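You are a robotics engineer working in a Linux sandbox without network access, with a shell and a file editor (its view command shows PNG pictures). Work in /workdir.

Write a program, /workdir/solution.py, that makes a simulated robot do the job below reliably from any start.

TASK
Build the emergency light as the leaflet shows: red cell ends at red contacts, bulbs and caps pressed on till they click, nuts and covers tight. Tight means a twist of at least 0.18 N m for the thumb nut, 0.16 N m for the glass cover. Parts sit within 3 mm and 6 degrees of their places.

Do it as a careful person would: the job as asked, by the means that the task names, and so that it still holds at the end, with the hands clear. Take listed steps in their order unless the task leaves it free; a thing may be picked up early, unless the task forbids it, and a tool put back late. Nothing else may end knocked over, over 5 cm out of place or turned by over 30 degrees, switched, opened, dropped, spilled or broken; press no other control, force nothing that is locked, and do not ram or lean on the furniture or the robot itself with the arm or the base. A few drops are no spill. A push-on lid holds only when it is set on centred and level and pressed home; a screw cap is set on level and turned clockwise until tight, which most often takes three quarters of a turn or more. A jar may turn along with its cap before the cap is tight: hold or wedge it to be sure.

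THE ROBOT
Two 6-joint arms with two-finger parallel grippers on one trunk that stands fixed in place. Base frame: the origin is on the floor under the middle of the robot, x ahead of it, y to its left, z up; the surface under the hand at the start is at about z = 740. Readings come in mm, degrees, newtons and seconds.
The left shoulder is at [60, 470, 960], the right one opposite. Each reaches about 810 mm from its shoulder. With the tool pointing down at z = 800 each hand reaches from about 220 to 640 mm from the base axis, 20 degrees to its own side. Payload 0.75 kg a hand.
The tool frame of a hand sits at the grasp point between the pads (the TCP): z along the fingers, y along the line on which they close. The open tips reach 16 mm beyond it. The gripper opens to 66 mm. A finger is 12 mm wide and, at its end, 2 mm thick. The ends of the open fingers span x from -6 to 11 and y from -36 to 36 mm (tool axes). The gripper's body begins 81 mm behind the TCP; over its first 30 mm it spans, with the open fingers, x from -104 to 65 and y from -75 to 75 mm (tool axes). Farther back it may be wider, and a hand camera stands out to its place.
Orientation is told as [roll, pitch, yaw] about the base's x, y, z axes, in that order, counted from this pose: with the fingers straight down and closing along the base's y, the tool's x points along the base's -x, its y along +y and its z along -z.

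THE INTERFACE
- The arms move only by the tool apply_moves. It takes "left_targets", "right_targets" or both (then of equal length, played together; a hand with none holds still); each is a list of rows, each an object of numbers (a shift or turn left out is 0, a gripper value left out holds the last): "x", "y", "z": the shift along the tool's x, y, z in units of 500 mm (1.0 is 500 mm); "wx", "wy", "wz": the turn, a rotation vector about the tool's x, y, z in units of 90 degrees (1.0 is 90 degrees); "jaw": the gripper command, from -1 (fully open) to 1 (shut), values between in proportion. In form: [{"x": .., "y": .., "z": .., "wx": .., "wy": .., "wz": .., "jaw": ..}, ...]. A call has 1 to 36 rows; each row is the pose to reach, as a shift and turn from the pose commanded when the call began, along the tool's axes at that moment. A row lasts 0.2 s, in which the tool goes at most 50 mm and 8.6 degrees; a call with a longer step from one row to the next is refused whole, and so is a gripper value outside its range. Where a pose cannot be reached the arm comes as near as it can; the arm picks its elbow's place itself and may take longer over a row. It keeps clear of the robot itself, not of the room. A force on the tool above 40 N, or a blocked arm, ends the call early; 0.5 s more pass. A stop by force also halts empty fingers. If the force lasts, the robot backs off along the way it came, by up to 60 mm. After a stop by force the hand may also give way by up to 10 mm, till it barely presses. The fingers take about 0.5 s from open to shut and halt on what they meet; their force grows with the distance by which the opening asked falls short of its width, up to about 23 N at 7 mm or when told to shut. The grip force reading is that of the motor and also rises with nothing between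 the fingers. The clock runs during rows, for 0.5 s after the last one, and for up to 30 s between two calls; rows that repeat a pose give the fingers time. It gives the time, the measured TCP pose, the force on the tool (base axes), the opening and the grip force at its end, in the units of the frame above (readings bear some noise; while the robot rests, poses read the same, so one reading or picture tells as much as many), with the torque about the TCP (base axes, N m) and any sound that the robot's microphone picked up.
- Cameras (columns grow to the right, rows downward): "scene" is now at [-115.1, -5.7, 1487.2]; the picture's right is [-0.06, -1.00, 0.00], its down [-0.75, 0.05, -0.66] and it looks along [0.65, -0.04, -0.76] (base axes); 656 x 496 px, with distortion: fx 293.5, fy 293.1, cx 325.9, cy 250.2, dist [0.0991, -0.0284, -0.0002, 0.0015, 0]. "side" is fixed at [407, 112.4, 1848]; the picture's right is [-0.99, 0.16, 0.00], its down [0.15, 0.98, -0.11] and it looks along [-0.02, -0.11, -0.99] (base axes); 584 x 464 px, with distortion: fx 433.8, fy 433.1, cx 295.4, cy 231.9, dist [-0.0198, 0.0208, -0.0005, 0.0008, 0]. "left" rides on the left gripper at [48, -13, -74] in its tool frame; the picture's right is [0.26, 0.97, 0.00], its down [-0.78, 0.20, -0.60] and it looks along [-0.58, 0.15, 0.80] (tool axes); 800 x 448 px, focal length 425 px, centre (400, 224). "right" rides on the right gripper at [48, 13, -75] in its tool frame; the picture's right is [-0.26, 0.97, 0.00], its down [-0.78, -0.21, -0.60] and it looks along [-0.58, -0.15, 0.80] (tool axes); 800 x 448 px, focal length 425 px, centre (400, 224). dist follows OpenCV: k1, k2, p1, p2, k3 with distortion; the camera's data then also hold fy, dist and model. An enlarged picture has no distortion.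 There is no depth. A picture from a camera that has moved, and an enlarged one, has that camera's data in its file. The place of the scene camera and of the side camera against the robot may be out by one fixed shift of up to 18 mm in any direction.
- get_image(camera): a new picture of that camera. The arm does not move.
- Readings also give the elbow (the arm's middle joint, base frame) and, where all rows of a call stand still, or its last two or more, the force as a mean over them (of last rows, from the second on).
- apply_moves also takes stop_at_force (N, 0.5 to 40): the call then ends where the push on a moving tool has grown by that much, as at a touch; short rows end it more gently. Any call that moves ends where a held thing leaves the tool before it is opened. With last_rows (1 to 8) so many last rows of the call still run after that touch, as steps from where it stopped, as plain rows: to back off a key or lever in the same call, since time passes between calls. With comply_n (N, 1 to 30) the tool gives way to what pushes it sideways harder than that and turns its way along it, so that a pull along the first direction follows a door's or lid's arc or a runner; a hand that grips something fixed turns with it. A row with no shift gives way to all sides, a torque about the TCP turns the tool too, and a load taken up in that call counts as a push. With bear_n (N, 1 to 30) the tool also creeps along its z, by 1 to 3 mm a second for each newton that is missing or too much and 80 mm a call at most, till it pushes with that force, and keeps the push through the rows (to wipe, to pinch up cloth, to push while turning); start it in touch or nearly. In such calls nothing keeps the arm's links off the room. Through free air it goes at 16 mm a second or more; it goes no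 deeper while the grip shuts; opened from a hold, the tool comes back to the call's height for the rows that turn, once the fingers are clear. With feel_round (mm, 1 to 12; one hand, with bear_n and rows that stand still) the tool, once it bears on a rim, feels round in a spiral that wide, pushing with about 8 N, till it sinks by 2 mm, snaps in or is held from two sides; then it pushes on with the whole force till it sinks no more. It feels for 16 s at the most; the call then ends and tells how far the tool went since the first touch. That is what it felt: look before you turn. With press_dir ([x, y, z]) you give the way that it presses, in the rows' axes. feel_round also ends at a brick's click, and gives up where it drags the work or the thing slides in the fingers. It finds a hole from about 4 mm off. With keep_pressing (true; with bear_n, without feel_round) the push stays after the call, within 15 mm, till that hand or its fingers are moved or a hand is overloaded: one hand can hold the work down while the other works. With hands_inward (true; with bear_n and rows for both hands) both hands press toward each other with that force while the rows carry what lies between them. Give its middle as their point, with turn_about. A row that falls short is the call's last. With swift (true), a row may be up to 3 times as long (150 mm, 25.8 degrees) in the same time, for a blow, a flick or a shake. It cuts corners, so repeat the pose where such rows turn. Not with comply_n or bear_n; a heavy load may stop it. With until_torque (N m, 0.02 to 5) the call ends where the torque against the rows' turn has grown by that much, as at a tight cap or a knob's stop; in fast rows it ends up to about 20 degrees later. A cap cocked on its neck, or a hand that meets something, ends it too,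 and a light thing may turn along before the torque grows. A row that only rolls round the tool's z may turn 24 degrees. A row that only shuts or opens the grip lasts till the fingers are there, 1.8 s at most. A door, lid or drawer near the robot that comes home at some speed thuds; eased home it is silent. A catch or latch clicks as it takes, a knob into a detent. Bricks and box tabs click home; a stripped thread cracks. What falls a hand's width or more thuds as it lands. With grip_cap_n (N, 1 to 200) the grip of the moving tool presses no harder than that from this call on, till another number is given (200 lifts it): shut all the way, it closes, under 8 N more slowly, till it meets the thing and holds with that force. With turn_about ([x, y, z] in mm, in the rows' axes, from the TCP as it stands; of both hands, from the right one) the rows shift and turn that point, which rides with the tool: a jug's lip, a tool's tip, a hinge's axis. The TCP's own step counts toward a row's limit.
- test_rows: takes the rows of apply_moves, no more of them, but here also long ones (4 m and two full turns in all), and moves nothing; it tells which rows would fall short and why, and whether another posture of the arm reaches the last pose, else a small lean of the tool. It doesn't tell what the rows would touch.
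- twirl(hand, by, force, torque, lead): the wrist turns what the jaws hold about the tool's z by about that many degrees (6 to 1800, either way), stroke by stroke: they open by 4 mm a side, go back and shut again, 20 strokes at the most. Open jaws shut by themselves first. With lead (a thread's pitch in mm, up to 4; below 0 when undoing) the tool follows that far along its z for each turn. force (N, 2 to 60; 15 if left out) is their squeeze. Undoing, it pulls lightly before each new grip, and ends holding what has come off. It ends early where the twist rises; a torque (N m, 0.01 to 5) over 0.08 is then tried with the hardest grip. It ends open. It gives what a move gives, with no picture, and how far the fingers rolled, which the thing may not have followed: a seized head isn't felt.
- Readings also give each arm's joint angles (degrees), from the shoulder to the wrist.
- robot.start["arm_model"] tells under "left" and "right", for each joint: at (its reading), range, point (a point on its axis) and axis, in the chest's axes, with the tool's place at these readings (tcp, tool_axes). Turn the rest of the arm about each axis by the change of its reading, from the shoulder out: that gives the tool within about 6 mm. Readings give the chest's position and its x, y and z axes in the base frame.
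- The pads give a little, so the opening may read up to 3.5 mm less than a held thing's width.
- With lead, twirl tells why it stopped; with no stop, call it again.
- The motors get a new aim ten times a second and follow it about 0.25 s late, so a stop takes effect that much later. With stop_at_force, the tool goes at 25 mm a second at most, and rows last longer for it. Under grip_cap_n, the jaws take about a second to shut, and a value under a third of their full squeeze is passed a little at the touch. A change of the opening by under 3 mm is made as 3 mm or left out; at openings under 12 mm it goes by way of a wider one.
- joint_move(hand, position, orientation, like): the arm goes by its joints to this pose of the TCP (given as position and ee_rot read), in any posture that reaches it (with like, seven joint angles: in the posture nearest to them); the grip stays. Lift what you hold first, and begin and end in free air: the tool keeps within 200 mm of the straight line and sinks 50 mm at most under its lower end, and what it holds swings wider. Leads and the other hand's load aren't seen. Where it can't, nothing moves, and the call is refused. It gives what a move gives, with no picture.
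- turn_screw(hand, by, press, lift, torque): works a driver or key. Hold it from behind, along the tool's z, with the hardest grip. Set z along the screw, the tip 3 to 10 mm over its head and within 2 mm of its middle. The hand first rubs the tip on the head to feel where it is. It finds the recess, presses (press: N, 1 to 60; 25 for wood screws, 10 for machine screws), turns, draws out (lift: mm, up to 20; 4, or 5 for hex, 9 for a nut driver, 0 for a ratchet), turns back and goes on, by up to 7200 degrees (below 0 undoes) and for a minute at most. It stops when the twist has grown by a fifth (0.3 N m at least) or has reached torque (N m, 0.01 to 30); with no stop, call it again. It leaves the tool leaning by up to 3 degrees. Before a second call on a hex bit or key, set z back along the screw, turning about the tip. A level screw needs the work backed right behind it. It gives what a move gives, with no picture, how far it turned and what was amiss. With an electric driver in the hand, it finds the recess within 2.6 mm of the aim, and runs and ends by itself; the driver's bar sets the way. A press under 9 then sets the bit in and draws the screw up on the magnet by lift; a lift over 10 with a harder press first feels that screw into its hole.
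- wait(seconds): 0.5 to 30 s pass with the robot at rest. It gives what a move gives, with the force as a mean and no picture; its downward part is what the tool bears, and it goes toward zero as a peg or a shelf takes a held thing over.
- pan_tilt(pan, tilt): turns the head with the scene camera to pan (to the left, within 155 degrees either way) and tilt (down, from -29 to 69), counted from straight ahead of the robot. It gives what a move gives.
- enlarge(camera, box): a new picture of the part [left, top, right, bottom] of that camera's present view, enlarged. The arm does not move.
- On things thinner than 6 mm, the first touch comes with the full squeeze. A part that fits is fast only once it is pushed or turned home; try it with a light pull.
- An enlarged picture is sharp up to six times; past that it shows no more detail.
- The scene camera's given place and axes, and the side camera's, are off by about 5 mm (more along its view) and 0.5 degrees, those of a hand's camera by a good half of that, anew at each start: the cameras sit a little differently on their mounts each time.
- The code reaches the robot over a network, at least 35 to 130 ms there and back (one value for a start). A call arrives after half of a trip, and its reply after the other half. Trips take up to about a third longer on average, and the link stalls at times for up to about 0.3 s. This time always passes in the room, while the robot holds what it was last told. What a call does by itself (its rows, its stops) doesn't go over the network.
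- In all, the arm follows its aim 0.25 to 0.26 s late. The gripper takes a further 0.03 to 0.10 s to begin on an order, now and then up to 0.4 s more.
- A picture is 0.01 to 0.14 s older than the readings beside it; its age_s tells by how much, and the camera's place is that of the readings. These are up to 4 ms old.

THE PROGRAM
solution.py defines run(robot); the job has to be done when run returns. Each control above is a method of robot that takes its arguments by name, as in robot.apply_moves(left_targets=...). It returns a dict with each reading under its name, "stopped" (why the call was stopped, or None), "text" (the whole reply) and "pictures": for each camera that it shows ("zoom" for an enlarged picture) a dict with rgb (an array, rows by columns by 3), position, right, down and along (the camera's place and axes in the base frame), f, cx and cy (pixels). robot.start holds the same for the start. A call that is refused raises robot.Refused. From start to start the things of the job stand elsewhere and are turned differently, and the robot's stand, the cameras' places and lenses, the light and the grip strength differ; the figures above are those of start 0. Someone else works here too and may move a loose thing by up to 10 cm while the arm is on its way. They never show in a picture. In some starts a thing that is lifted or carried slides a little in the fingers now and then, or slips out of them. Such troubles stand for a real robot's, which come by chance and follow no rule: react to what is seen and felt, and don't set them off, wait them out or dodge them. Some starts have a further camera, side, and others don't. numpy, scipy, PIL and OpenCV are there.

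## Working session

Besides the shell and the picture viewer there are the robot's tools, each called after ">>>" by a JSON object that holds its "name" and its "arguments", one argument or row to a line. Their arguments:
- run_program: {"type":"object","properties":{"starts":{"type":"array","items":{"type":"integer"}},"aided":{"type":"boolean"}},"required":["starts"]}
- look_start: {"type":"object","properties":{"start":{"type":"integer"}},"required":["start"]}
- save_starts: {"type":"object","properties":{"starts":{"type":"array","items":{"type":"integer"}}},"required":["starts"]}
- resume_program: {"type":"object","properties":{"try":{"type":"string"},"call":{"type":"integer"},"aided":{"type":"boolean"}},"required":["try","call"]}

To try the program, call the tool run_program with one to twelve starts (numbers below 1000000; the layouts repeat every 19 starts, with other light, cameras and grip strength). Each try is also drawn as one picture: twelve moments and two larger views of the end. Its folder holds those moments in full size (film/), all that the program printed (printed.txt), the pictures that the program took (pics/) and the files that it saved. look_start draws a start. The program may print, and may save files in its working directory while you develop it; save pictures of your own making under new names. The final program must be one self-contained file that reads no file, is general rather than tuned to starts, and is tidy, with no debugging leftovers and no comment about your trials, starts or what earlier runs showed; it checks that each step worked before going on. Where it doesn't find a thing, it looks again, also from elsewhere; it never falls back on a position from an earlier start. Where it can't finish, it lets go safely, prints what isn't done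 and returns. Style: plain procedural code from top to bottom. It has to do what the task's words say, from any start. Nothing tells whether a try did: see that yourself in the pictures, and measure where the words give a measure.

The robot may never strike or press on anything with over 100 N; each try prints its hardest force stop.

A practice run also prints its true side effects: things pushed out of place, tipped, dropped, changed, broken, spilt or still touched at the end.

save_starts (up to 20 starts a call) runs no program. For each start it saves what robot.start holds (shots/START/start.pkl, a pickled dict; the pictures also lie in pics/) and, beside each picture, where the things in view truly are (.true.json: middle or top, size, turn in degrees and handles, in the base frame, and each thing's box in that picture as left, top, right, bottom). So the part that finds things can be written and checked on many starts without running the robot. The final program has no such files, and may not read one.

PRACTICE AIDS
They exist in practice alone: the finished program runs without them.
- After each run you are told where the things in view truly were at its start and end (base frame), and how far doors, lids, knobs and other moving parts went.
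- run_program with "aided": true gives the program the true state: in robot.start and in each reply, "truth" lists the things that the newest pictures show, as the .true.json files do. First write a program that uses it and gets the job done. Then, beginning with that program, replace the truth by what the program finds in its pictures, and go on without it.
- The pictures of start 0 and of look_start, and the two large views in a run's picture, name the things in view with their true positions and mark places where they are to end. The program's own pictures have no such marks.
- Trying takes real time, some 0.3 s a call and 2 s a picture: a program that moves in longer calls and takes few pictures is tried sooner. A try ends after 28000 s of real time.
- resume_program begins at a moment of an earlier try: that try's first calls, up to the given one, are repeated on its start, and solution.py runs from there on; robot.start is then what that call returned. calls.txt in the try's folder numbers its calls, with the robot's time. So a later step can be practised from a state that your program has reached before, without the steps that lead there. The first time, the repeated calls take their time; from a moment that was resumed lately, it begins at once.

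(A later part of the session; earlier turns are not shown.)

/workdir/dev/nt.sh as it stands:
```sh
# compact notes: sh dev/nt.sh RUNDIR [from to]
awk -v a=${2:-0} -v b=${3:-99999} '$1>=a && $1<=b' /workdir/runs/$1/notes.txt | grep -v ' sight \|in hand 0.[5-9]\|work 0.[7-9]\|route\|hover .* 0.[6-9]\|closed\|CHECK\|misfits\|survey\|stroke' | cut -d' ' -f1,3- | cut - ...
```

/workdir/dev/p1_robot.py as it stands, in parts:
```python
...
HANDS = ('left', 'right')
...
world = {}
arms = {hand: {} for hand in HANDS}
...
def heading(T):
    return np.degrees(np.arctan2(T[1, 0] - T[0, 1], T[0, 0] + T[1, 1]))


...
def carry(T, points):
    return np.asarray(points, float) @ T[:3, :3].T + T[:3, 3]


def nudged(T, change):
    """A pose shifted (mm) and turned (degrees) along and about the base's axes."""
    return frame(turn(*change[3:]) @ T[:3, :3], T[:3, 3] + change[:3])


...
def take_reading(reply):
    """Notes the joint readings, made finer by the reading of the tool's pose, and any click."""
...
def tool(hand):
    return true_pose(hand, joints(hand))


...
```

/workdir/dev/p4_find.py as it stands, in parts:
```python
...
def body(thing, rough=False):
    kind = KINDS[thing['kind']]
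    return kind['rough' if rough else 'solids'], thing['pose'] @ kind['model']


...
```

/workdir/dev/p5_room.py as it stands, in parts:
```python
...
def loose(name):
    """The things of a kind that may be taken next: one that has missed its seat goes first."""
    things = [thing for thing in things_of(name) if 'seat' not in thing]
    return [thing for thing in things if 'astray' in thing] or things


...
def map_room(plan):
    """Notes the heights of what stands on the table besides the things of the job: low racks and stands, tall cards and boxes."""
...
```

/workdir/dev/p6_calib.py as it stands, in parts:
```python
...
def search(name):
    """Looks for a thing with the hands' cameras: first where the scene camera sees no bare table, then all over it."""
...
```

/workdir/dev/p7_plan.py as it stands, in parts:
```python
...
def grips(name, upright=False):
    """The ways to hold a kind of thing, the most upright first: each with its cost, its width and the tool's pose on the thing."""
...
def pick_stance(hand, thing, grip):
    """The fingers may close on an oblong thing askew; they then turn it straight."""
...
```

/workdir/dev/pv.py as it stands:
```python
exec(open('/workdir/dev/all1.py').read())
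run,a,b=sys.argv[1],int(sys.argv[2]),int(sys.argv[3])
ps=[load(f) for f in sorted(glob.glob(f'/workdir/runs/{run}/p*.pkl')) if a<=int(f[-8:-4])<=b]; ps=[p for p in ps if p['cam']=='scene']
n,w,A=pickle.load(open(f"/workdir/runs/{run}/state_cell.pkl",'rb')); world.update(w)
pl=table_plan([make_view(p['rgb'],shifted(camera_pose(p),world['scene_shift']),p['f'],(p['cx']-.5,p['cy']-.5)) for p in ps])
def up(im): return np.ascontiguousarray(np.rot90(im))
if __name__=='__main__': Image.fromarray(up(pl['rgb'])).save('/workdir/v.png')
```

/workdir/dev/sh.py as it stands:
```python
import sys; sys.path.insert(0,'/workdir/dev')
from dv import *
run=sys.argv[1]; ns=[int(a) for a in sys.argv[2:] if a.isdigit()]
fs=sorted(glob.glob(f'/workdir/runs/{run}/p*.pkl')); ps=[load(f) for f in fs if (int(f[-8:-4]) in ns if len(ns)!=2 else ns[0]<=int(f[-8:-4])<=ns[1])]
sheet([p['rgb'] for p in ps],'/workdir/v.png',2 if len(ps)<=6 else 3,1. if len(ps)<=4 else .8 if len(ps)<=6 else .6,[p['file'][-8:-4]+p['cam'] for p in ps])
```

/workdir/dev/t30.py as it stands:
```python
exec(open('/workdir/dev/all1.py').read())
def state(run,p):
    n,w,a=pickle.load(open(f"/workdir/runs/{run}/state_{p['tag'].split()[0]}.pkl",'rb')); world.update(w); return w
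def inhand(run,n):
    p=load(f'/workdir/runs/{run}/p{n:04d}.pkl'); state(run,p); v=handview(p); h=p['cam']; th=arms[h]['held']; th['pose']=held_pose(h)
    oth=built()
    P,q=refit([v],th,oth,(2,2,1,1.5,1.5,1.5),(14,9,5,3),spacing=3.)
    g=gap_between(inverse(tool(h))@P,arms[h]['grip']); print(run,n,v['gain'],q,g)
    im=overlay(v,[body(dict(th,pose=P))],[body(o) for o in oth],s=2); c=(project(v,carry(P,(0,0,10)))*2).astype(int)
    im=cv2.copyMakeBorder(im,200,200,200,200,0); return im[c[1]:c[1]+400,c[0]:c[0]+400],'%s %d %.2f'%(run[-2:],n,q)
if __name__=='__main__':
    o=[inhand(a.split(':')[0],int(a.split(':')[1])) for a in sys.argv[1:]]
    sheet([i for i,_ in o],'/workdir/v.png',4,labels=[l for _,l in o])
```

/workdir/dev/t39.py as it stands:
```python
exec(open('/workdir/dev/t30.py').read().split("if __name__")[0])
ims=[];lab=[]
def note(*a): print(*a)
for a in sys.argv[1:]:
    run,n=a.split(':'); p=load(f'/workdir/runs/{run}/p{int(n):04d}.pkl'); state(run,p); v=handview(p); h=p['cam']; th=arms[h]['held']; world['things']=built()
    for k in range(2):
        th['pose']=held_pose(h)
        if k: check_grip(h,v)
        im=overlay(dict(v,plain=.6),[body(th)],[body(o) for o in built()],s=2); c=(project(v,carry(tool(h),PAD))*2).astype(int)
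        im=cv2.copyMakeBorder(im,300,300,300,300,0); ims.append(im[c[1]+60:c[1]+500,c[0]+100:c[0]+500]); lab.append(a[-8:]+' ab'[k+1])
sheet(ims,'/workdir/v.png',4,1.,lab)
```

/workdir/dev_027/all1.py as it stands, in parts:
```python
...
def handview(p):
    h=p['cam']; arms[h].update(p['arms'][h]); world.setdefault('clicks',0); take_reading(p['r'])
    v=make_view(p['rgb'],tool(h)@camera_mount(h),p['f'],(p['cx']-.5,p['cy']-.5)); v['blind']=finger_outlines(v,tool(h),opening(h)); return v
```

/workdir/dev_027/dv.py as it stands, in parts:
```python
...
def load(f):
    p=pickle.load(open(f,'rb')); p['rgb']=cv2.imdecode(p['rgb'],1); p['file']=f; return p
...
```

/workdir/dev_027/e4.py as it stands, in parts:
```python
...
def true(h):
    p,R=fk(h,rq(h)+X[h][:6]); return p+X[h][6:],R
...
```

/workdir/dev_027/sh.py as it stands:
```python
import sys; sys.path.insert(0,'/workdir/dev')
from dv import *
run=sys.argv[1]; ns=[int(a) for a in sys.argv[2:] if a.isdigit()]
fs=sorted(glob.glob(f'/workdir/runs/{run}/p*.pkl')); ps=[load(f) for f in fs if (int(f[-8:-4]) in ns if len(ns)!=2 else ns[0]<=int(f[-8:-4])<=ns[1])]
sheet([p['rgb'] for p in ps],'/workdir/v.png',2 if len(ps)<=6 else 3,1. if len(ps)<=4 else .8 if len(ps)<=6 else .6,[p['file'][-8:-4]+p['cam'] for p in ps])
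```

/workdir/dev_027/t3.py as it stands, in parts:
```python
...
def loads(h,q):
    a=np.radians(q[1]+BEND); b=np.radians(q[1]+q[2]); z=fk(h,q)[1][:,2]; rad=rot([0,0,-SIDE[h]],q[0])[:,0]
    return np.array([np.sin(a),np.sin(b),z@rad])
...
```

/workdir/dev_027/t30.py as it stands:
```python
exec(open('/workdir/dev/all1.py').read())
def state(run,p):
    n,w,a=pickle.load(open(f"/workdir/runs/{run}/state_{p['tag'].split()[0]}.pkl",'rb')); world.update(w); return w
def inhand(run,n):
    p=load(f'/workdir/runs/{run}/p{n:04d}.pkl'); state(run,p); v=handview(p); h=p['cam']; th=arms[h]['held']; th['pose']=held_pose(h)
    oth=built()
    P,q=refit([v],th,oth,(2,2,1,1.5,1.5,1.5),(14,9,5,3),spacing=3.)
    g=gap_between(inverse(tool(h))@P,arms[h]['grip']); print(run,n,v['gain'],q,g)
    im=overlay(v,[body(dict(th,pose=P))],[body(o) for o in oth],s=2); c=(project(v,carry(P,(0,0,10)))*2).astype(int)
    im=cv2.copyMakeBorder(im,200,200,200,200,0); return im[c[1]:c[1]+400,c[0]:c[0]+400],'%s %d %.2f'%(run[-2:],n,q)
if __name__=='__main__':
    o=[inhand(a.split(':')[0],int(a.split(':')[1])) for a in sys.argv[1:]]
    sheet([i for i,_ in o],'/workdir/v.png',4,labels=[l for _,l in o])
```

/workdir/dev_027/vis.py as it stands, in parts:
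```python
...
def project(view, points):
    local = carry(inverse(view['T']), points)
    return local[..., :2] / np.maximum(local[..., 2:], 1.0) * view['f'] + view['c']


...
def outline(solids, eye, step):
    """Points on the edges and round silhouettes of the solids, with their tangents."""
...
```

```bash
cd /workdir && python - runs/034* runs/035* <<'E'
import sys,re,collections,numpy as np
R=collections.defaultdict(list)
for d in sys.argv[1:]:
  blocks=[]
  for l in open(d+'/notes.txt'):
    if '=====' in l: blocks.append([l])
    elif blocks: blocks[-1].append(l)
  for b in blocks:
    H=None;I=[];F=None
    for l in b:
        m=re.search(r'in hand (\S+) \[(.*?)\]',l)
        if m and F is None and float(m.group(1))>.5: I.append(float(m.group(2).split()[2]))
        m=re.search(r'hover .* (\S+) \[(.*?)\]',l)
        if m: H=float(m.group(2).split()[2])
        m=re.search(r' in \d \[.*?\] \[(.*?)\]',l) or re.search(r' down \[(.*?)\]',l)
        if m and F is None: F=float(m.group(1).split()[2]); kind='D' if ' down ' in l else ''
    if H is not None and F is not None and I: R[b[0].split()[3]].append(f"{H:.0f}/{I[0]:.0f}/{sum(I[1:]):.0f}={F:.0f}{kind}".replace('-0','0'))
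for k,v in R.items(): print(k,' '.join(v))
E
```

```text
cell 2/-1/0=-1 -2/-1/-1=0 0/1/1=0 3/-1/-1=0 1/-1/0=0 0/-1/0=-1 -3/0/0=0 0/2/-1=0 0/0/2=-1 0/2/0=0 1/0/-1=-1 0/2/0=0 1/-1/0=1 -1/1/1=0 -2/1/0=0 0/0/0=3D -2/-1/0=0 0/-1/0=1 -1/3/0=1 0/-1/0=0 -2/0/0=4 -3/0/0=0 1/-1/-1=0 0/1/0=0 -2/-1/3=-1 2/0/0=0 -5/-2/0=-1 -5/-2/0=0 1/-1/0=0 3/1/0=-1 -4/-2/0=0 0/3/-1=1 1/-2/0=0 -5/-2/0=0 -4/0/0=0 0/-1/0=0 -6/-2/0=6 -4/-2/0=0 -5/-2/0=0 1/0/-1=0 1/-1/-1=3 -4/-1/0=0 -5/-3/-1=1 -1/1/0=6 4/1/0=0 2/1/0=6 -5/-2/0=-1 3/1/0=1 -2/-3/0=-1 -4/-1/0=0 3/1/0=5 1/-1/0=-1 -6/-2/-1=1 2/-1/0=0 -2/-1/0=0 3/0/0=0
surge 0/0/5=-2 0/2/0=-1 0/-1/0=0 0/1/0=-1D 0/0/0=0 0/2/0=0D 0/1/3=4 0/-1/-1=0 1/0/-1=0 0/-2/2=2 1/0/0=1 -1/-2/0=0 -1/-1/0=0 -5/0/0=-2 3/1/0=2
mains 0/0/0=4 0/-1/0=6 0/-1/0=1 0/-1/0=0D 0/-2/0=1 0/-1/0=2D 0/-1/0=2D 0/0/0=1 0/-1/0=0 1/0/0=5 3/2/0=0 1/0/0=1 1/1/0=1 3/1/0=2 2/1/0=3 1/0/0=5
charger 0/0/0=0 0/0/0=0 0/0/0=0 0/0/0=-1D 0/-1/0=1 0/0/0=5 0/0/0=0 0/0/-2=1 0/-1/0=0 0/0/4=1 0/0/0=6 0/-1/1=0 0/0/0=1 0/1/0=7
front 0/0/0=1 1/-1/0=1 2/0/0=1 1/0/0=1 0/0/0=2 1/-1/0=1 0/0/0=0 2/0/0=0 1/0/0=0 3/0/0=1 1/0/0=0 1/0/0=0 1/0/0=0
thumb 0/0/0=6 0/0/0=-1D 0/0/0=7 0/0/1=6 0/0/0=8 0/0/0=10 0/0/0=0D 0/0/0=7 0/0/0=6 0/0/0=-1D 0/0/0=6 0/0/0=6 0/0/0=1D 0/0/0=6 0/0/0=10 0/0/0=0D 0/0/0=11 0/0/0=6 -5/-5/0=1D 0/0/0=7 0/-1/0=6 0/-1/0=1D 1/1/1=5 1/1/0=6 1/1/0=7 0/0/-1=6 1/1/0=6 0/-1/0=6 1/1/0=6 0/0/0=6 -5/-5/0=0D 0/-1/0=6 0/0/0=6 2/2/0=8
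green 0/0/0=0 0/0/0=2D 0/2/0=1 0/0/0=0 0/0/0=0 0/0/0=0 0/5/0=-2D 0/0/0=0 4/4/0=0 1/1/0=1 1/0/0=-1D 0/1/0=0 -1/0/0=0D 1/-1/0=0 0/0/0=2 1/0/0=1 0/1/0=0D 1/0/0=0
red 0/0/0=1 0/0/0=2 0/0/0=4 0/0/0=4 0/5/0=-2 0/0/0=0D 0/0/0=0 0/-2/0=1 1/0/0=0D 1/0/0=4 0/-1/0=0D 1/-2/0=2 2/-1/0=2 1/-1/0=1 0/6/0=-1 0/-2/0=1
bulb 0/0/0=0 0/0/0=0 0/-1/0=1 0/2/0=-1D 0/0/0=0 0/0/0=0 0/0/0=1 0/0/0=1 0/0/0=1 0/-1/0=0 0/-1/0=1 0/-1/0=1 0/0/0=-1D 0/0/0=0 -1/-1/0=0 -1/1/0=0D -1/1/0=1 2/0/0=1 1/0/0=1 0/-1/0=1 1/-1/0=2 -1/1/0=-1D 0/0/0=0 -2/1/0=0D 0/0/0=0 0/-1/0=6 0/2/-1=0D 0/-1/1=4 0/0/0=1 -1/0/0=-1D 0/2/0=0 -1/1/0=-1D 1/1/0=0 -1/1/0=-1D 1/1/1=0
reflector 0/0/0=1 1/0/0=1 0/0/0=1D 0/-2/-1=1 0/2/0=0D 0/-2/0=1 0/-1/0=1 0/0/0=0 0/-1/0=1 1/0/0=1 0/0/0=-2 0/0/0=1 0/-1/-1=-1 0/-2/0=1D 0/-1/0=-1 2/4/0=0 5/5/0=0D 6/6/1=-1 0/0/0=0 5/4/0=1D 1/0/0=0 0/0/0=0 0/0/0=0D 1/0/0=0 0/1/0=1D 5/3/0=0 -1/-1/0=1D 2/1/0=0 6/5/1=0 0/1/2=0 0/-1/0=0 7/6/0=1 0/0/0=0D 6/4/0=0 0/0/0=0D 3/1/1=0
glass 0/0/0=6 0/0/0=6 0/4/0=2D 0/-2/0=7 0/1/1=3D 0/-2/0=6 0/0/0=6 0/-1/0=1D 0/-1/0=7 0/0/0=6 0/0/0=1D 0/-1/0=6 0/-2/0=6 0/0/0=0D 0/-1/0=6 0/0/0=0D 0/-1/0=6 1/1/0=0D 0/0/0=5 0/0/0=0D 0/0/0=5 1/0/0=1D 2/0/0=5 -1/-3/0=0D 2/1/6=5 0/0/0=0D 1/-1/0=5 0/0/0=0D 2/0/0=7 -2/-1/0=2D 1/0/0=7 -2/-1/0=2D 1/0/0=6 0/0/0=0D 2/0/11=5 0/-1/0=0D 2/0/0=6 0/-1/0=0D 0/0/0=6 0/-1/0=1D 0/0/0=10 0/0/0=0D 2/0/0=7 -1/0/0=0D 2/0/3=5
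```

```bash
cd /workdir && export OMP_NUM_THREADS=1; cat > dev/t42.py <<'E'
exec(open('/workdir/dev/t30.py').read().split("if __name__")[0])
import re,collections
def grain(view):
    smooth = cv2.GaussianBlur(view['tint'], (0, 0), 1.2)
    dx, dy = (cv2.Sobel(smooth, cv2.CV_32F, *order, scale=0.125) for order in ((1, 0), (0, 1)))
    return np.stack([(dx * dx - dy * dy).sum(2), (2 * dx * dy).sum(2)], -1) / ((dx * dx + dy * dy).sum(2, keepdims=True) + EPS ** 2)
def imprint(view, thing):
    solids, T = body(thing)
    mask = np.zeros(view['rgb'].shape[:2], np.uint8)
    cv2.fillConvexPoly(mask, cv2.convexHull(project(view, carry(T, outline(solids, (0, 0, 0), 5)[0])).astype(np.int32)), 1)
    mask = cv2.dilate(mask, np.ones((7, 7)))
    for hull in view['blind']:
        cv2.fillConvexPoly(mask, hull.astype(np.int32), 0); cv2.polylines(mask,[hull.astype(np.int32)],True,0,9)
    return (grain(view) * mask[..., None])[12:-12, 12:-12].astype(np.float32)
def same(imp, view):
    m = cv2.matchTemplate(grain(view).astype(np.float32), imp, cv2.TM_CCORR) / max((imp ** 2).sum(), 1)
    i=np.unravel_index(m.argmax(),m.shape)
    return m[11:14,11:14].max(), m.max(), np.array(i)-12
EPS=float(sys.argv[1]); R=collections.defaultdict(list)
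for d in sys.argv[2:]:
    run=os.path.basename(d); ref=None; calls=[]
    for l in open(d+'/notes.txt'):
        if '=====' in l: calls.append(None)
        m=re.search(r'in hand (\S+) \[(.*?)\]',l)
        if m: calls.append((int(l.split()[0]),float(m.group(1)),np.array([float(x) for x in m.group(2).split()])))
    for c in calls:
        if c is None: ref=None; continue
        p=load(f'{d}/p{c[0]:04d}.pkl'); state(run,p); v=handview(p); h=p['cam']; th=arms[h]['held']
        if ref is not None:
            a,b,i=same(ref,v); R[th['kind']].append((a,b,i,run[-9:-7]+run[-2:],c))
        th['pose']=tool(h)@nudged(arms[h]['grip'],c[2]*(c[1]>.5)); 
        if ref is None or a<.5 or b>a: ref=imprint(v,th)
for k,v in R.items():
    s=np.array([x[0] for x in v]); print(k,len(v),'pct',np.percentile(s,[5,25,50,95]).round(2))
    for a,b,i,run,c in v:
        if a<.5 or b>a or np.abs(c[2][:3]).max()>2.5 or np.abs(c[2][3:]).max()>3: print('    ',run,c[0],'%.2f %.2f'%(a,b),i,c[1],c[2][[0,2,4]])
E
python dev/t42.py 0.03 runs/034* runs/035*
```

```text
cell 123 pct [0.64 0.72 0.76 0.87]
     4_30 150 0.16 0.32 [-12   1] 0.34 [ 4.7  6.1 -0.1]
     4_30 161 0.41 0.51 [ 3 -4] 0.44 [ 3.8  6.4 -0.1]
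     5_26 151 0.39 0.51 [-9  1] 0.9 [ -1.5  -1.3 -11.6]
     5_31 129 0.42 0.44 [11 -3] 0.89 [ -2.   -0.5 -11.7]
     5_33 107 0.45 0.54 [7 0] 0.92 [-1.6 -0.5 -9.5]
surge module 29 pct [0.83 0.86 0.91 0.97]
     4_22 170 0.97 0.97 [0 0] 0.67 [-1.6  4.8 -0.2]
     4_30 196 0.91 0.91 [0 0] 0.71 [-0.7  3.1  0.6]
     5_23 166 0.71 0.90 [-3 -1] 0.92 [-0.4  1.8 -0.2]
mains terminal 39 pct [0.71 0.83 0.86 0.93]
     5_32 198 0.66 0.66 [-1  1] 0.8 [-0.3 -1.3 -3.9]
charger module 34 pct [0.49 0.7  0.87 0.92]
     4_30 308 0.49 0.49 [-1  1] 0.52 [ 0.1 -0.  -0.1]
     4_30 319 0.24 0.32 [2 0] 0.7 [-0.1 -0.1  0. ]
     5_26 220 0.88 0.88 [0 0] 0.82 [-4.6  4.4 -0.4]
     5_31 219 0.62 0.83 [-4  0] 0.94 [0.2 1.5 0.4]
     5_33 227 0.47 0.78 [-6  0] 0.79 [0.4 2.3 0.7]
     5_33 236 0.53 0.59 [-5  0] 0.91 [-0.7 -0.7 -0.7]
     5_33 242 0.61 0.70 [ 5 -1] 0.9 [0.6 0.4 0.6]
front plate 28 pct [0.8  0.86 0.87 0.95]
thumb nut 63 pct [0.49 0.7  0.75 0.82]
     4_27 303 0.28 0.35 [5 0] 0.52 [-0.4 -0.2  0.2]
     4_39 276 0.28 0.43 [ 5 -2] 0.58 [-0.9 -0.2  0.3]
     4_39 358 0.48 0.50 [2 1] 0.61 [-0.1  0.1  0. ]
     5_23 273 0.41 0.62 [ 5 -2] 0.79 [-1.4  0.3  0.2]
     5_32 277 0.67 0.71 [2 1] 0.85 [-0.5  0.   0.3]
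green cap 31 pct [0.52 0.59 0.66 0.82]
     4_22 543 0.43 0.43 [0 0] 0.55 [-0.2 -0.   0. ]
     4_25 523 0.52 0.56 [-3  0] 0.67 [ 0.6 -0.   0.1]
red cap 32 pct [0.51 0.58 0.67 0.81]
     4_39 556 0.49 0.49 [ 0 -1] 0.87 [ 0.  -0.1  0.1]
     5_26 505 0.50 0.50 [ 0 -1] 0.85 [ 0.3 -0.4 -0. ]
bulb 65 pct [0.7  0.88 0.92 0.98]
     4_27 546 0.92 0.93 [1 2] 0.84 [-0.4 -0.   0.2]
     5_31 491 0.47 0.49 [-2  1] 0.78 [ 2.1 -1.8  7.7]
     5_31 543 0.64 0.64 [0 0] 0.89 [ 2.2 -1.2  8. ]
     5_31 548 0.44 0.44 [ 0 -1] 0.88 [ 1.  -1.1  0.6]
reflector 62 pct [0.5  0.57 0.7  0.95]
     4_39 676 0.33 0.33 [-2  4] 0.51 [ 0.9 -1.1  1.1]
     5_21 644 0.47 0.47 [0 0] 0.91 [-0.1  0.1 -0.1]
     5_31 616 0.21 0.40 [-8  1] 0.76 [ 0.9  2.2 -1.8]
     5_33 669 0.55 0.59 [-3  1] 0.89 [-0.1  1.1 -0.1]
glass cover 73 pct [0.55 0.72 0.77 0.86]
     5_23 822 0.53 0.53 [-1  0] 0.9 [0.7 2.6 1.6]
     5_23 824 0.34 0.37 [-11   5] 0.85 [1.1 3.5 1.9]
     5_31 651 0.15 0.24 [-7 -8] 0.75 [ 3.  10.7  6.5]
     5_33 780 0.60 0.62 [ 2 -1] 0.89 [-0.3  0.1 -0.1]
     5_33 799 0.43 0.49 [-9  2] 0.88 [1.1 2.6 2. ]
```

```bash
cd /workdir && export OMP_NUM_THREADS=1; python dev/t39.py 034_start30:621 034_start39:481 035_start32:463 035_start21:456
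```

```text
in hand 0.8551697137366974 [ 1.99  0.56 -3.29 -0.06 -0.13 -0.  ] 18.3 4
in hand 0.8681629648455906 [ 1.37  0.06 -0.35 -0.1   0.17  0.  ] 14.8 4
in hand 0.8191658981131467 [-0.52  0.17 -1.01  0.06 -0.11  0.03] 18.1 4
in hand 0.7757749148419432 [-1.55 -0.04  3.78  0.03 -0.31  0.02] 14.1 12
```

View /workdir/v.png

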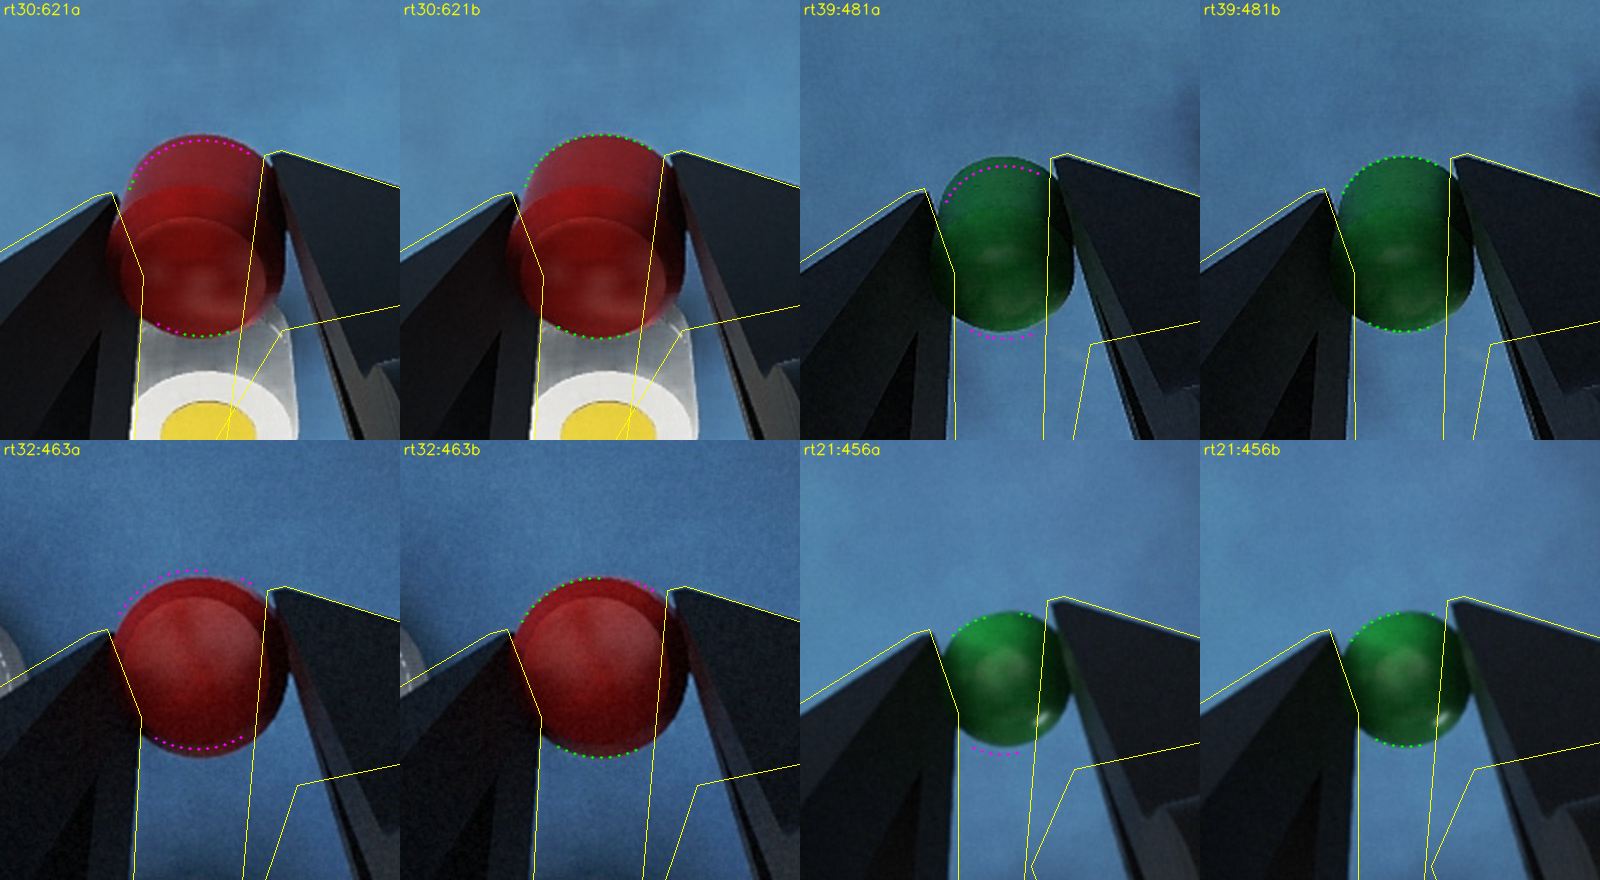

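```bash
cd /workdir && python - <<'E'
import json
for run,n in (('035_start43',86),('035_start33',686),('034_start27',257),('034_start22',322),('035_start23',288)):
    L=[json.loads(l) for l in open(f'runs/{run}/log.jsonl')]
    print(run)
    for d in L:
        if n-2<=d['n']<=n+1 and 'r' in d and 'left_position' in d['r']:
            h='left' if 'left_targets' in d['kw'] or d['kw'].get('camera')=='left' else 'right'
            r=d['r']; print('  ',d['n'],d['name'],h,r['time'],r[h+'_position'],r[h+'_finger_gap'],r.get('stopped'),r.get('heard'),{k:v for k,v in d['kw'].items() if not k.endswith('targets')})
E
sh dev/nt.sh 035_start33 675 800; sh dev/nt.sh 035_start23 265 330;  sh dev/nt.sh 034_start22 300 345
```

```text
035_start43
   84 apply_moves left 174.4 [541.1, 230.4, 758.5] 29.5 None None {}
   85 apply_moves left 175.8 [542.1, 229.5, 758.5] 16.6 None None {}
   86 apply_moves left 177.8 [543.6, 229.1, 800.1] 0.0 stopped in row 4 (left hand): the held thing left the tool; the commanded pose is now the measured one None {}
   87 apply_moves left 178.8 [543.1, 229.4, 800.3] 0.0 None None {}
035_start33
   684 apply_moves right 1115.5 [647.8, -270.8, 816.3] 56.0 None None {}
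   686 apply_moves right 1118.0 [510.3, -98.8, 849.7] 0.0 stopped in row 6 (right hand): the held thing left the tool; the commanded pose is now the measured one None {}
   687 apply_moves right 1119.2 [510.7, -97.6, 852.6] 0.0 None None {}
034_start27
   255 apply_moves left 439.1 [267.4, -1.2, 775.4] 36.0 None None {}
   256 apply_moves left 440.4 [267.4, -1.2, 775.2] 23.8 None None {}
   257 apply_moves left 442.3 [267.4, -1.0, 819.3] 0.0 stopped in row 4 (left hand): the held thing left the tool; the commanded pose is now the measured one None {}
   258 apply_moves left 443.3 [267.8, -1.5, 819.5] 0.0 None None {}
034_start22
   320 apply_moves left 562.1 [415.9, 142.9, 810.5] 37.4 None None {}
   321 apply_moves left 563.5 [415.7, 142.8, 810.5] 24.6 None None {}
   322 apply_moves left 569.2 [425.1, 148.7, 810.8] 0.0 stopped in row 18 (left hand): the held thing left the tool; the commanded pose is now the measured one None {'until_torque': 0.1}
   323 apply_moves left 570.3 [427.2, 147.1, 812.8] 0.0 None None {}
035_start23
   286 apply_moves left 443.0 [448.0, 196.0, 811.5] 37.2 None None {}
   287 apply_moves left 444.4 [446.9, 192.7, 811.7] 22.5 None None {}
   288 apply_moves left 446.4 [438.0, 189.8, 811.0] 19.8 stopped in row 5 (left hand): the torque grew by the amount asked; the commanded pose is now the measured one None {'until_torque': 0.1}
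   289 apply_moves left 447.4 [437.9, 189.7, 811.1] 19.8 None None {}
677 work 0.65 [0.0 -0.1 -0.3 0.1 0.1 0.2]
677 seen reflector 0.92 [-0.2 -0.4 -0.0 0.0 0.1 -0.0]
677 ===== glass cover right relay 4.17 16.00 [645.9 -274.1] [300.0 0.0] [62.7 39.1 89.3 1.5 33.5 4.0]
686 TROUBLE something has slipped out of the right hand
696 ===== glass cover right relay 3.52 8.00 [570.7 -163.1] [300.0 0.0] [63.3 43.3 79.8 -0.4 47.3 20.5]
710 down [1.4 1.1 0.3 0.1 -0.1 -0.2]
713 ===== glass cover left  0.07 0.00 [301.4 1.1] [455.4 122.9] [40.1 43.1 69.3 2.0 68.1 4.3]
730 in 0 [-0.3 -0.4 13.5 -0.2 0.2 -0.1] [1.1 -0.9 7.0 -0.3 -0.4 -0.1] [-3.2 2.8 9.7]
767 twists [0.0 24.0 20.3 31.7] 56.00
770 ===== glass cover right relay 5.77 24.00 [606.6 -115.0] [300.0 0.0] [68.1 38.5 92.9 -25.3 30.5 60.1]
782 down [1.1 0.0 0.5 0.3 -0.2 -0.4]
785 ===== glass cover left  0.07 0.00 [301.1 0.0] [466.5 246.9] [27.6 31.9 90.3 1.9 58.3 7.0]
277 in 0 [-0.4 -0.0 17.3 -0.1 0.4 -0.1] [-0.9 0.6 6.2 -0.1 -0.2 0.1] [-0.8 2.0 12.8]
288 TROUBLE the left hand has no proper hold of the thumb nut
322 TROUBLE something has slipped out of the left hand
332 refound (0.80 0.80 0.08)
```

```bash
cd /workdir && awk '$1>=262 && $1<=345' runs/035_start23/notes.txt | cut -c1-170 | grep -v survey; python - <<'E'
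import json
for run,a,b in (('035_start23',277,292),):
    L=[json.loads(l) for l in open(f'runs/{run}/log.jsonl')]
    for d in L:
        if a<=d['n']<=b and 'r' in d and 'left_position' in d['r']:
            h='left'
            r=d['r']; print('  ',d['n'],r['time'],r[h+'_position'],r[h+'_finger_gap'],r[h+'_joint angles'][-1],r[h+'_wrist_force'],r[h+'_torque'],str(r.get('stopped'))[:20],r.get('heard'),{k:v for k,v in d['kw'].items() if not k.endswith('targets')})
E
```

```text
263 t401 CHECKPOINT thumb
263 t401 ===== thumb nut left  1.05 0.00 [327.2 318.3] [443.4 202.5] [35.4 34.1 89.3 -0.7 55.4 -4.1]
265 t407 hover thumb nut 0.83 [-0.9 0.2 0.1 0.0 0.0 -0.0]
269 t411 closed 24.60 25.60 [-0.7 0.7 -0.4 0.0 0.1 -0.0] 32.80
271 t413 in hand 0.82 [0.9 -0.1 -0.9 0.2 -0.0 -0.0] 24.60 4
273 t415 in hand 0.79 [-1.4 0.0 0.3 0.1 0.2 -0.0] 24.30 8
273 t415 work 0.84 [0.4 -0.7 -0.1 0.2 0.0 -0.1]
276 t417 in hand 0.77 [0.2 -0.1 -0.3 0.0 -0.0 -0.0] 24.30 12
276 t417 work 0.90 [-0.0 0.2 -0.3 -0.1 -0.2 0.2]
277 t419 in 0 [-0.4 -0.0 17.3 -0.1 0.4 -0.1] [-0.9 0.6 6.2 -0.1 -0.2 0.1] [-0.8 2.0 12.8]
279 t424 stroke -158.98 5.57 [-2.6 0.6 6.2 2.1 -0.2] 0.12 False
284 t438 stroke -159.38 4.68 [1.6 -0.1 2.9 0.3 0.2] 0.02 False
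288 t446 stroke 92.81 4.50 [-7.2 -5.8 2.3 1.2 1.0] 0.01 True
288 t446 TROUBLE the left hand has no proper hold of the thumb nut
300 t461 work 0.89 [0.1 0.6 -0.2 -0.0 0.1 0.1]
303 t464 closed 24.30 25.60 [0.5 -0.7 -0.7 0.1 0.0 0.3] 33.00
305 t468 stroke -159.97 4.19 [-2.6 2.2 4.4 -1.4 1.1] -0.05 False
310 t481 stroke -159.57 3.30 [-1.2 1.4 2.3 -0.3 0.0] -0.05 False
314 t493 stroke -159.91 2.41 [-1.7 1.2 2.5 -0.2 0.1] -0.05 False
318 t506 stroke -159.90 1.52 [-1.0 1.9 2.7 -0.1 -0.3] -0.02 False
322 t518 stroke -159.56 0.64 [-0.1 2.0 2.7 0.2 -0.4] 0.06 False
327 t531 stroke 85.32 0.43 [-9.7 -3.2 -0.4 1.6 0.5] 0.01 True
331 t534 work 0.76 [-1.0 2.7 0.2 -0.0 0.1 0.7]
   277 419.1 [443.3, 199.5, 815.1] 24.3 -3.4 [-0.8, 2.0, 12.8] [0.2, 0.42, 0.03] None None {}
   278 420.1 [443.2, 199.6, 815.3] 24.3 -3.2 [2.4, -1.8, 0.4] [-0.15, -0.27, -0.08] None None {}
   279 424.1 [445.0, 197.3, 815.2] 24.3 -159.0 [7.1, -5.5, 0.0] [0.03, 0.35, 0.12] None None {'until_torque': 0.1}
   280 425.9 [445.3, 197.1, 815.1] 37.2 -159.2 [6.0, -4.4, -0.2] [0.25, 0.26, -0.01] None None {}
   281 429.3 [443.3, 198.5, 815.1] 37.2 159.7 [0.1, -0.2, -1.0] [0.1, -0.04, -0.05] None None {}
   282 430.2 [446.4, 194.6, 813.7] 37.2 158.9 [-11.7, 7.1, 2.0] [-0.06, -0.2, -0.03] None None {}
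   283 431.6 [445.8, 193.6, 813.8] 23.4 158.9 [-12.0, 7.5, 1.8] [-0.18, -0.28, 0.01] None None {}
   284 437.8 [449.7, 196.7, 811.7] 22.2 -159.4 [-5.0, 3.8, 1.0] [0.21, 0.0, 0.02] None None {'until_torque': 0.1}
   285 439.6 [450.1, 196.5, 811.4] 37.2 -159.5 [6.7, -4.3, -0.1] [0.17, 0.24, 0.0] None None {}
   286 443.0 [448.0, 196.0, 811.5] 37.2 159.7 [0.6, 0.6, 0.9] [0.16, 0.24, -0.01] None None {}
   287 444.4 [446.9, 192.7, 811.7] 22.5 160.2 [4.0, -3.4, 1.0] [0.15, 0.3, -0.01] None None {}
   288 446.4 [438.0, 189.8, 811.0] 19.8 92.8 [2.3, -2.0, 1.7] [0.15, 0.17, 0.01] stopped in row 5 (le None {'until_torque': 0.1}
   289 447.4 [437.9, 189.7, 811.1] 19.8 93.1 [1.2, -1.2, -7.1] [0.04, -0.11, -0.02] None None {}
   290 448.8 [438.2, 189.3, 811.5] 32.7 93.1 [3.0, -1.9, -6.1] [0.21, 0.3, 0.04] None None {}
   291 450.2 [440.6, 187.8, 862.6] 32.7 93.1 [0.7, -0.7, -7.6] [-0.23, -0.28, 0.0] None None {}
   292 454.6 [269.0, 701.4, 958.8] 32.7 -16.0 [8.2, 8.2, -0.4] [0.23, -0.25, 0.08] None None {}
```

```bash
cd /workdir && export OMP_NUM_THREADS=1; grep survey runs/035_start43/notes.txt | tail -3 | cut -c1-600; ls runs/035_start43/p01[4-5]*; cat > dev/t43.py <<'E'
import sys; sys.argv=['',sys.argv[1],sys.argv[2],sys.argv[3]]
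exec(open('/workdir/dev/pv.py').read().split("if __name__")[0])
p=ps[-1]; world['things']=p['things']; 
for h in HANDS: arms[h].update(p['arms'][h])
take_reading(p['r']); map_room(pl)
im=pl['rgb'].copy(); H=world['room']['heights']
im[H>30]=(im[H>30]*.5+np.array([127,0,0])).astype(np.uint8); im[(H>0)&(H<=30)]=(im[(H>0)&(H<=30)]*.6+np.array([100,100,0])).astype(np.uint8)
Image.fromarray(up(np.concatenate([pl['rgb'],im],1))).save('/workdir/v.png')
for th in loose('cell'):
    print(th['pose'][:3,3],heading(th['pose']),th.get('relayed'),th.get('score'))
    for hand in HANDS:
        print(hand,[(round(np.degrees(np.arccos(-g['pose'][2,2]))),round(pick_stance(hand,th,g)[0],1)) for g in grips('cell') if pick_stance(hand,th,g)[0]<99])
E
python dev/t43.py 035_start43 156 159
```

```text
156 t268 survey ((froate [232.0 -54.0] 0.88) (mainal [380.0 256.0] 0.96) (glaver [378.0 -375.0] 0.95) (glaver [571.0 -232.0] 0.95) (bululb [340.0 -301.0] 0.94) (surule [241.0 294.0] 0.92) (bululb [358.0 -225.0] 0.92) (celell [649.0 323.0] 0.82) (chaule [319.0 203.0] 0.95) (thunut [335.0 350.0] 0.93) (thunut [316.0 272.0] 0.93) (redcap [262.0 -248.0] 0.88) (grecap [373.0 -172.0] 0.86) (reftor [267.0 -341.0] 0.85) (reftor [497.0 -325.0] 0.73))
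159 t268 survey work 0.93
159 t268 survey ((froate [232.0 -54.0] 0.88) (mainal [380.0 256.0] 0.96) (glaver [571.0 -232.0] 0.96) (glaver [378.0 -375.0] 0.95) (bululb [340.0 -301.0] 0.94) (surule [241.0 294.0] 0.92) (bululb [358.0 -225.0] 0.92) (celell [649.0 323.0] 0.85) (chaule [319.0 203.0] 0.95) (thunut [335.0 350.0] 0.93) (thunut [316.0 272.0] 0.93) (redcap [262.0 -248.0] 0.88) (grecap [373.0 -172.0] 0.86) (reftor [267.0 -341.0] 0.80) (reftor [497.0 -325.0] 0.77))
runs/035_start43/p0142.pkl
runs/035_start43/p0145.pkl
runs/035_start43/p0146.pkl
runs/035_start43/p0147.pkl
runs/035_start43/p0148.pkl
runs/035_start43/p0149.pkl
runs/035_start43/p0150.pkl
runs/035_start43/p0151.pkl
runs/035_start43/p0152.pkl
runs/035_start43/p0153.pkl
runs/035_start43/p0154.pkl
runs/035_start43/p0155.pkl
runs/035_start43/p0156.pkl
runs/035_start43/p0157.pkl
runs/035_start43/p0158.pkl
runs/035_start43/p0159.pkl
[649.47 323.17 741.95] -4.50487023327761 None 0.8225806451612904
left []
right []
```

View /workdir/v.png

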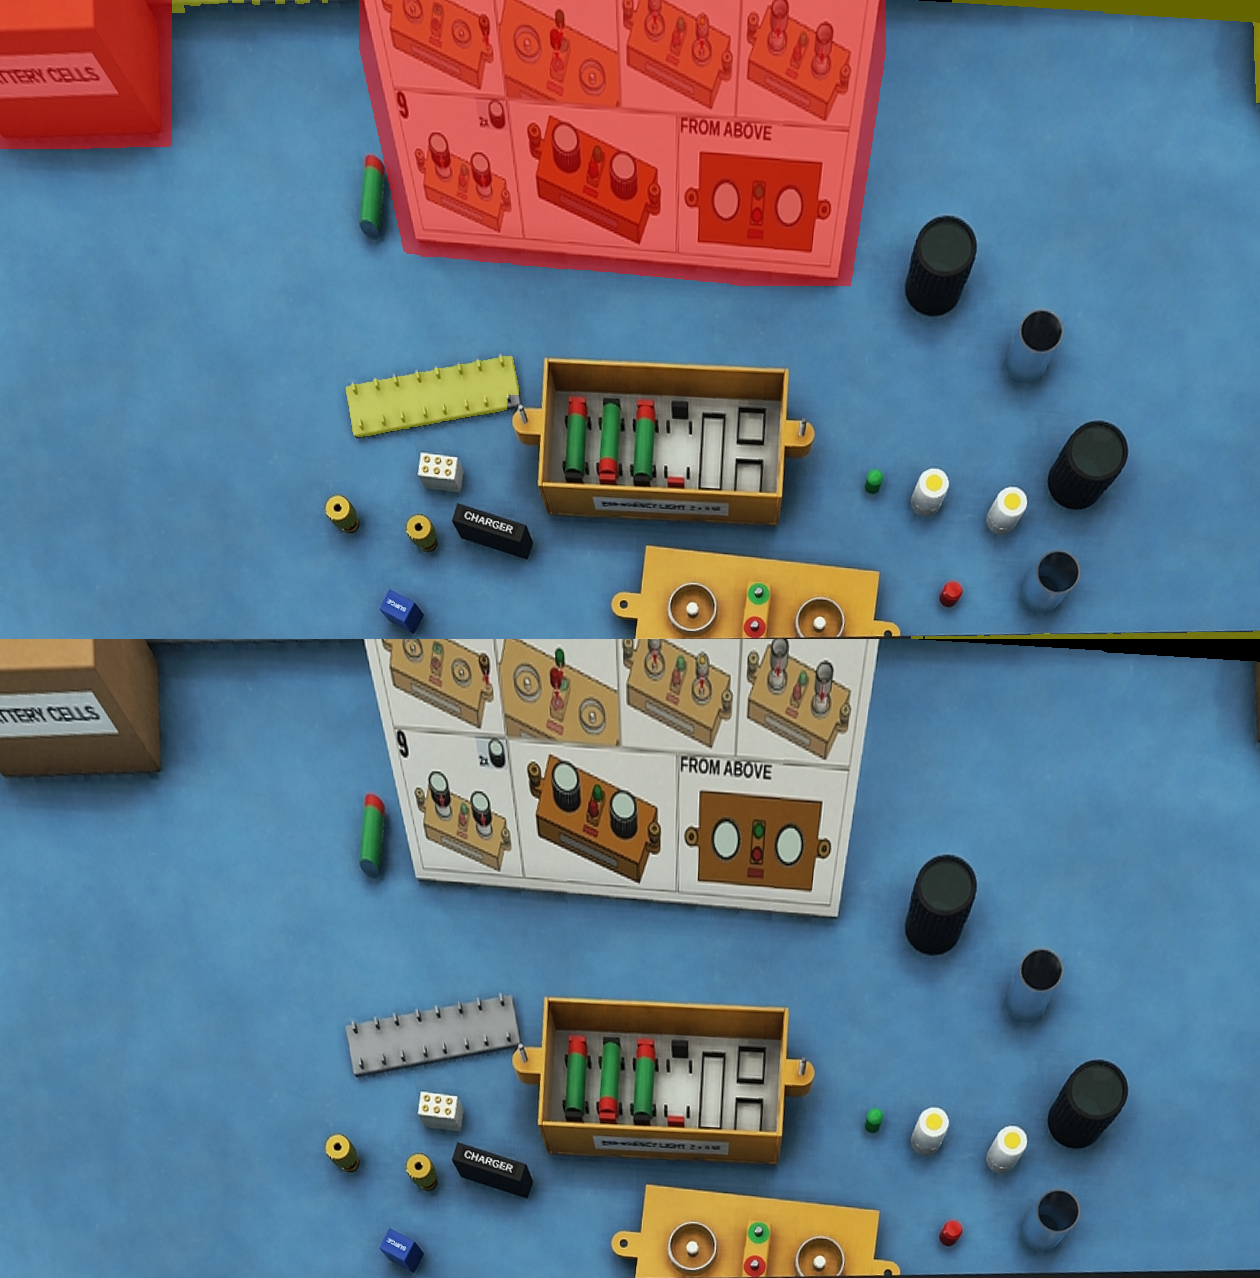

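```bash
cd /workdir && export OMP_NUM_THREADS=1; grep "survey ((" runs/035_start43/notes.txt | head -4 | grep -o "^[0-9]* t[0-9]*\|celell \[[^]]*\] [0-9.]*" | tr '\n' ' '; ls runs/035_start43/p00[4-9]*|tr '\n' ' '; python dev/sh.py 035_start43 62 81 95 102 
```

```text
46 t116 celell [565.0 339.0] 0.90 celell [458.0 287.0] 0.90 celell [532.0 231.0] 0.88 celell [465.0 246.0] 0.87 93 t186 celell [532.0 229.0] 0.89 celell [566.0 339.0] 0.89 celell [465.0 246.0] 0.87 100 t203 celell [465.0 246.0] 0.88 celell [532.0 229.0] 0.83 celell [649.0 323.0] 0.81 147 t268 celell [649.0 323.0] 0.85 runs/035_start43/p0040.pkl runs/035_start43/p0042.pkl runs/035_start43/p0044.pkl runs/035_start43/p0045.pkl runs/035_start43/p0046.pkl runs/035_start43/p0048.pkl runs/035_start43/p0060.pkl runs/035_start43/p0063.pkl runs/035_start43/p0068.pkl runs/035_start43/p0071.pkl runs/035_start43/p0073.pkl runs/035_start43/p0079.pkl runs/035_start43/p0082.pkl runs/035_start43/p0091.pkl runs/035_start43/p0092.pkl runs/035_start43/p0093.pkl runs/035_start43/p0095.pkl runs/035_start43/p0098.pkl runs/035_start43/p0099.pkl 
```

View /workdir/v.png

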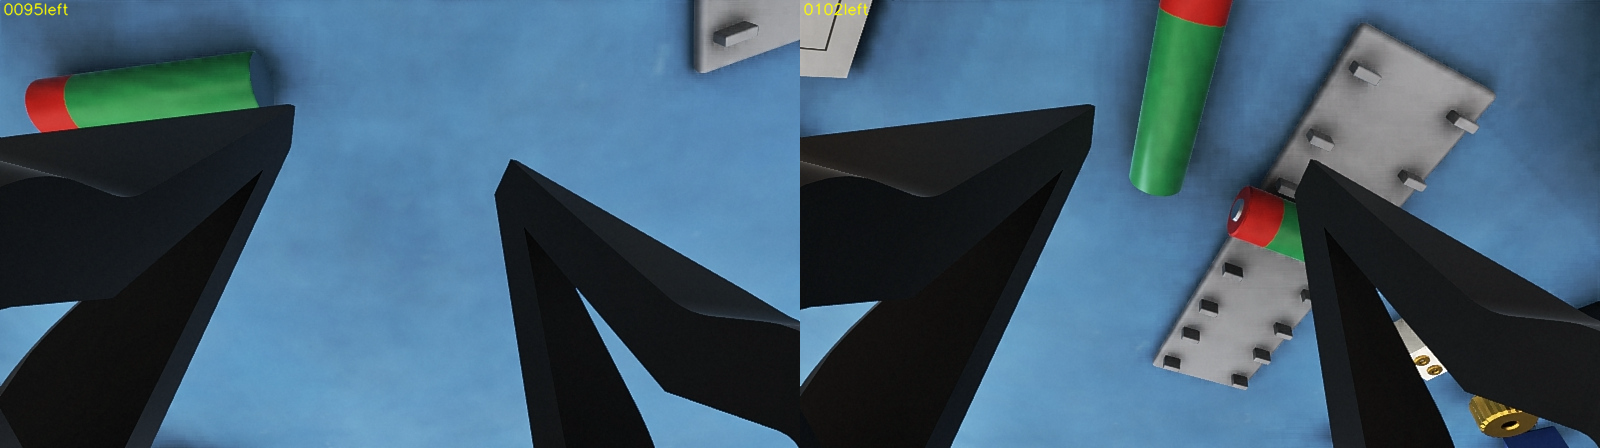

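```bash
cd /workdir && export OMP_NUM_THREADS=1; for d in runs/034* runs/035*; do python - $d <<'E'
import sys,re
d=sys.argv[1]; L=open(d+'/notes.txt').read().split('\n'); last=None;k=0
for i,l in enumerate(L):
    if '=====' in l: last=l;k+=1
    m=re.search(r'hover .* (\S+) \[(.*?)\]',l)
    if m:
        g=[float(x) for x in m.group(2).split()]
        if float(m.group(1))<.5 or abs(g[0])>9 or abs(g[1])>9:
            nxt=[x for x in L[i:] if '=====' in x and x.split()[3]==last.split()[3]]
            print(d[-11:],k,last.split()[3],re.findall(r'\[(.*?)\]',last)[0],m.group(1),'->',[re.findall(r'\[(.*?)\]',x)[0] for x in nxt][:4])
E
done; python - <<'E'
import json,glob
for s in range(19):
    th={}
    for f in glob.glob(f'/workdir/shots/{s}/pics/*.true.json'):
        for t in json.load(open(f))['things']: th[t['name']]=t
    if s<1: print(list(th)); print([t for n,t in th.items() if 'leaf' in n])
    print(s,[(n[:12],t.get('centre'),t.get('size'),t.get('yaw')) for n,t in th.items() if not any(k in n for k in ('cell','module','terminal','nut','cap','bulb','reflector','cover','housing','plate'))])
E
```

```text
034_start25 16 green 303.7 8.6 0.47 -> ['304.2 7.0']
034_start25 23 reflector 371.8 9.9 0.00 -> ['297.6 -15.2', '297.5 -15.2', '297.6 -15.2', '545.4 -233.9']
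034_start25 24 reflector 297.6 -15.2 0.49 -> ['297.5 -15.2', '297.6 -15.2', '545.4 -233.9', '391.4 8.9']
034_start25 25 reflector 297.5 -15.2 0.44 -> ['297.6 -15.2', '545.4 -233.9', '391.4 8.9']
034_start25 30 glass 291.5 100.4 0.49 -> ['291.0 100.5', '703.9 -204.7', '692.0 -208.9', '303.1 -0.0']
034_start25 32 glass 703.9 -204.7 0.53 -> ['692.0 -208.9', '303.1 -0.0', '310.1 -1.1']
034_start25 34 glass 303.1 -0.0 0.44 -> ['310.1 -1.1']
034_start30 9 mains 259.3 141.0 0.14 -> ['291.1 216.7', '261.7 139.8']
034_start30 23 reflector 606.5 -386.5 0.49 -> ['606.4 -386.6', '620.4 -14.6']
035_start21 6 surge 321.9 355.2 0.04 -> ['247.0 398.5']
035_start26 3 cell 377.8 484.6 0.00 -> ['376.7 584.0', '447.6 312.8', '525.4 362.4']
035_start29 8 mains 436.1 476.6 0.89 -> ['426.5 474.4']
035_start29 10 charger 521.1 530.9 0.68 -> ['510.6 528.4']
035_start31 17 reflector 448.1 -264.2 0.05 -> ['420.2 -313.8', '579.7 2.9', '579.7 2.8']
035_start32 22 glass 629.2 -160.1 0.06 -> ['568.1 -114.0', '300.7 144.0']
035_start43 4 cell 565.7 338.8 0.00 -> ['532.4 229.3', '465.5 246.1']
['emergency light housing', 'battery cell', 'charger module', 'mains terminal', 'surge module', 'front plate', 'spot reflector', 'thumb nut', 'spot bulb', 'glass cover']
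[]
0 []
1 []
2 []
3 []
4 []
5 []
6 []
7 []
8 []
9 []
10 []
11 []
12 []
13 []
14 []
15 []
16 []
17 []
18 []
```

```bash
cd /workdir && ls runs/035_start43 | grep -v "^p0" ; ls runs/035_start43/film; python - <<'E'
from PIL import Image
a=Image.open('/workdir/start0/pics/000_side.png').convert('RGB'); b=Image.open('/workdir/start0/pics/000_scene.png').convert('RGB')
M=Image.new('RGB',(1500,700)); M.paste(a.crop((100,60,500,400)).resize((800,680),Image.LANCZOS),(0,0)); M.paste(b.crop((160,80,510,420)).resize((700,680),Image.LANCZOS),(800,0)); M.save('/workdir/v.png')
E
```

```text
calls.txt
film
film.png
log.jsonl
notes.txt
pics
printed.txt
solution.py
state_cell.pkl
00_0s.png
01_26s.png
02_47s.png
03_60s.png
04_76s.png
05_104s.png
06_138s.png
07_166s.png
08_198s.png
09_229s.png
10_268s.png
11_300s.png
```

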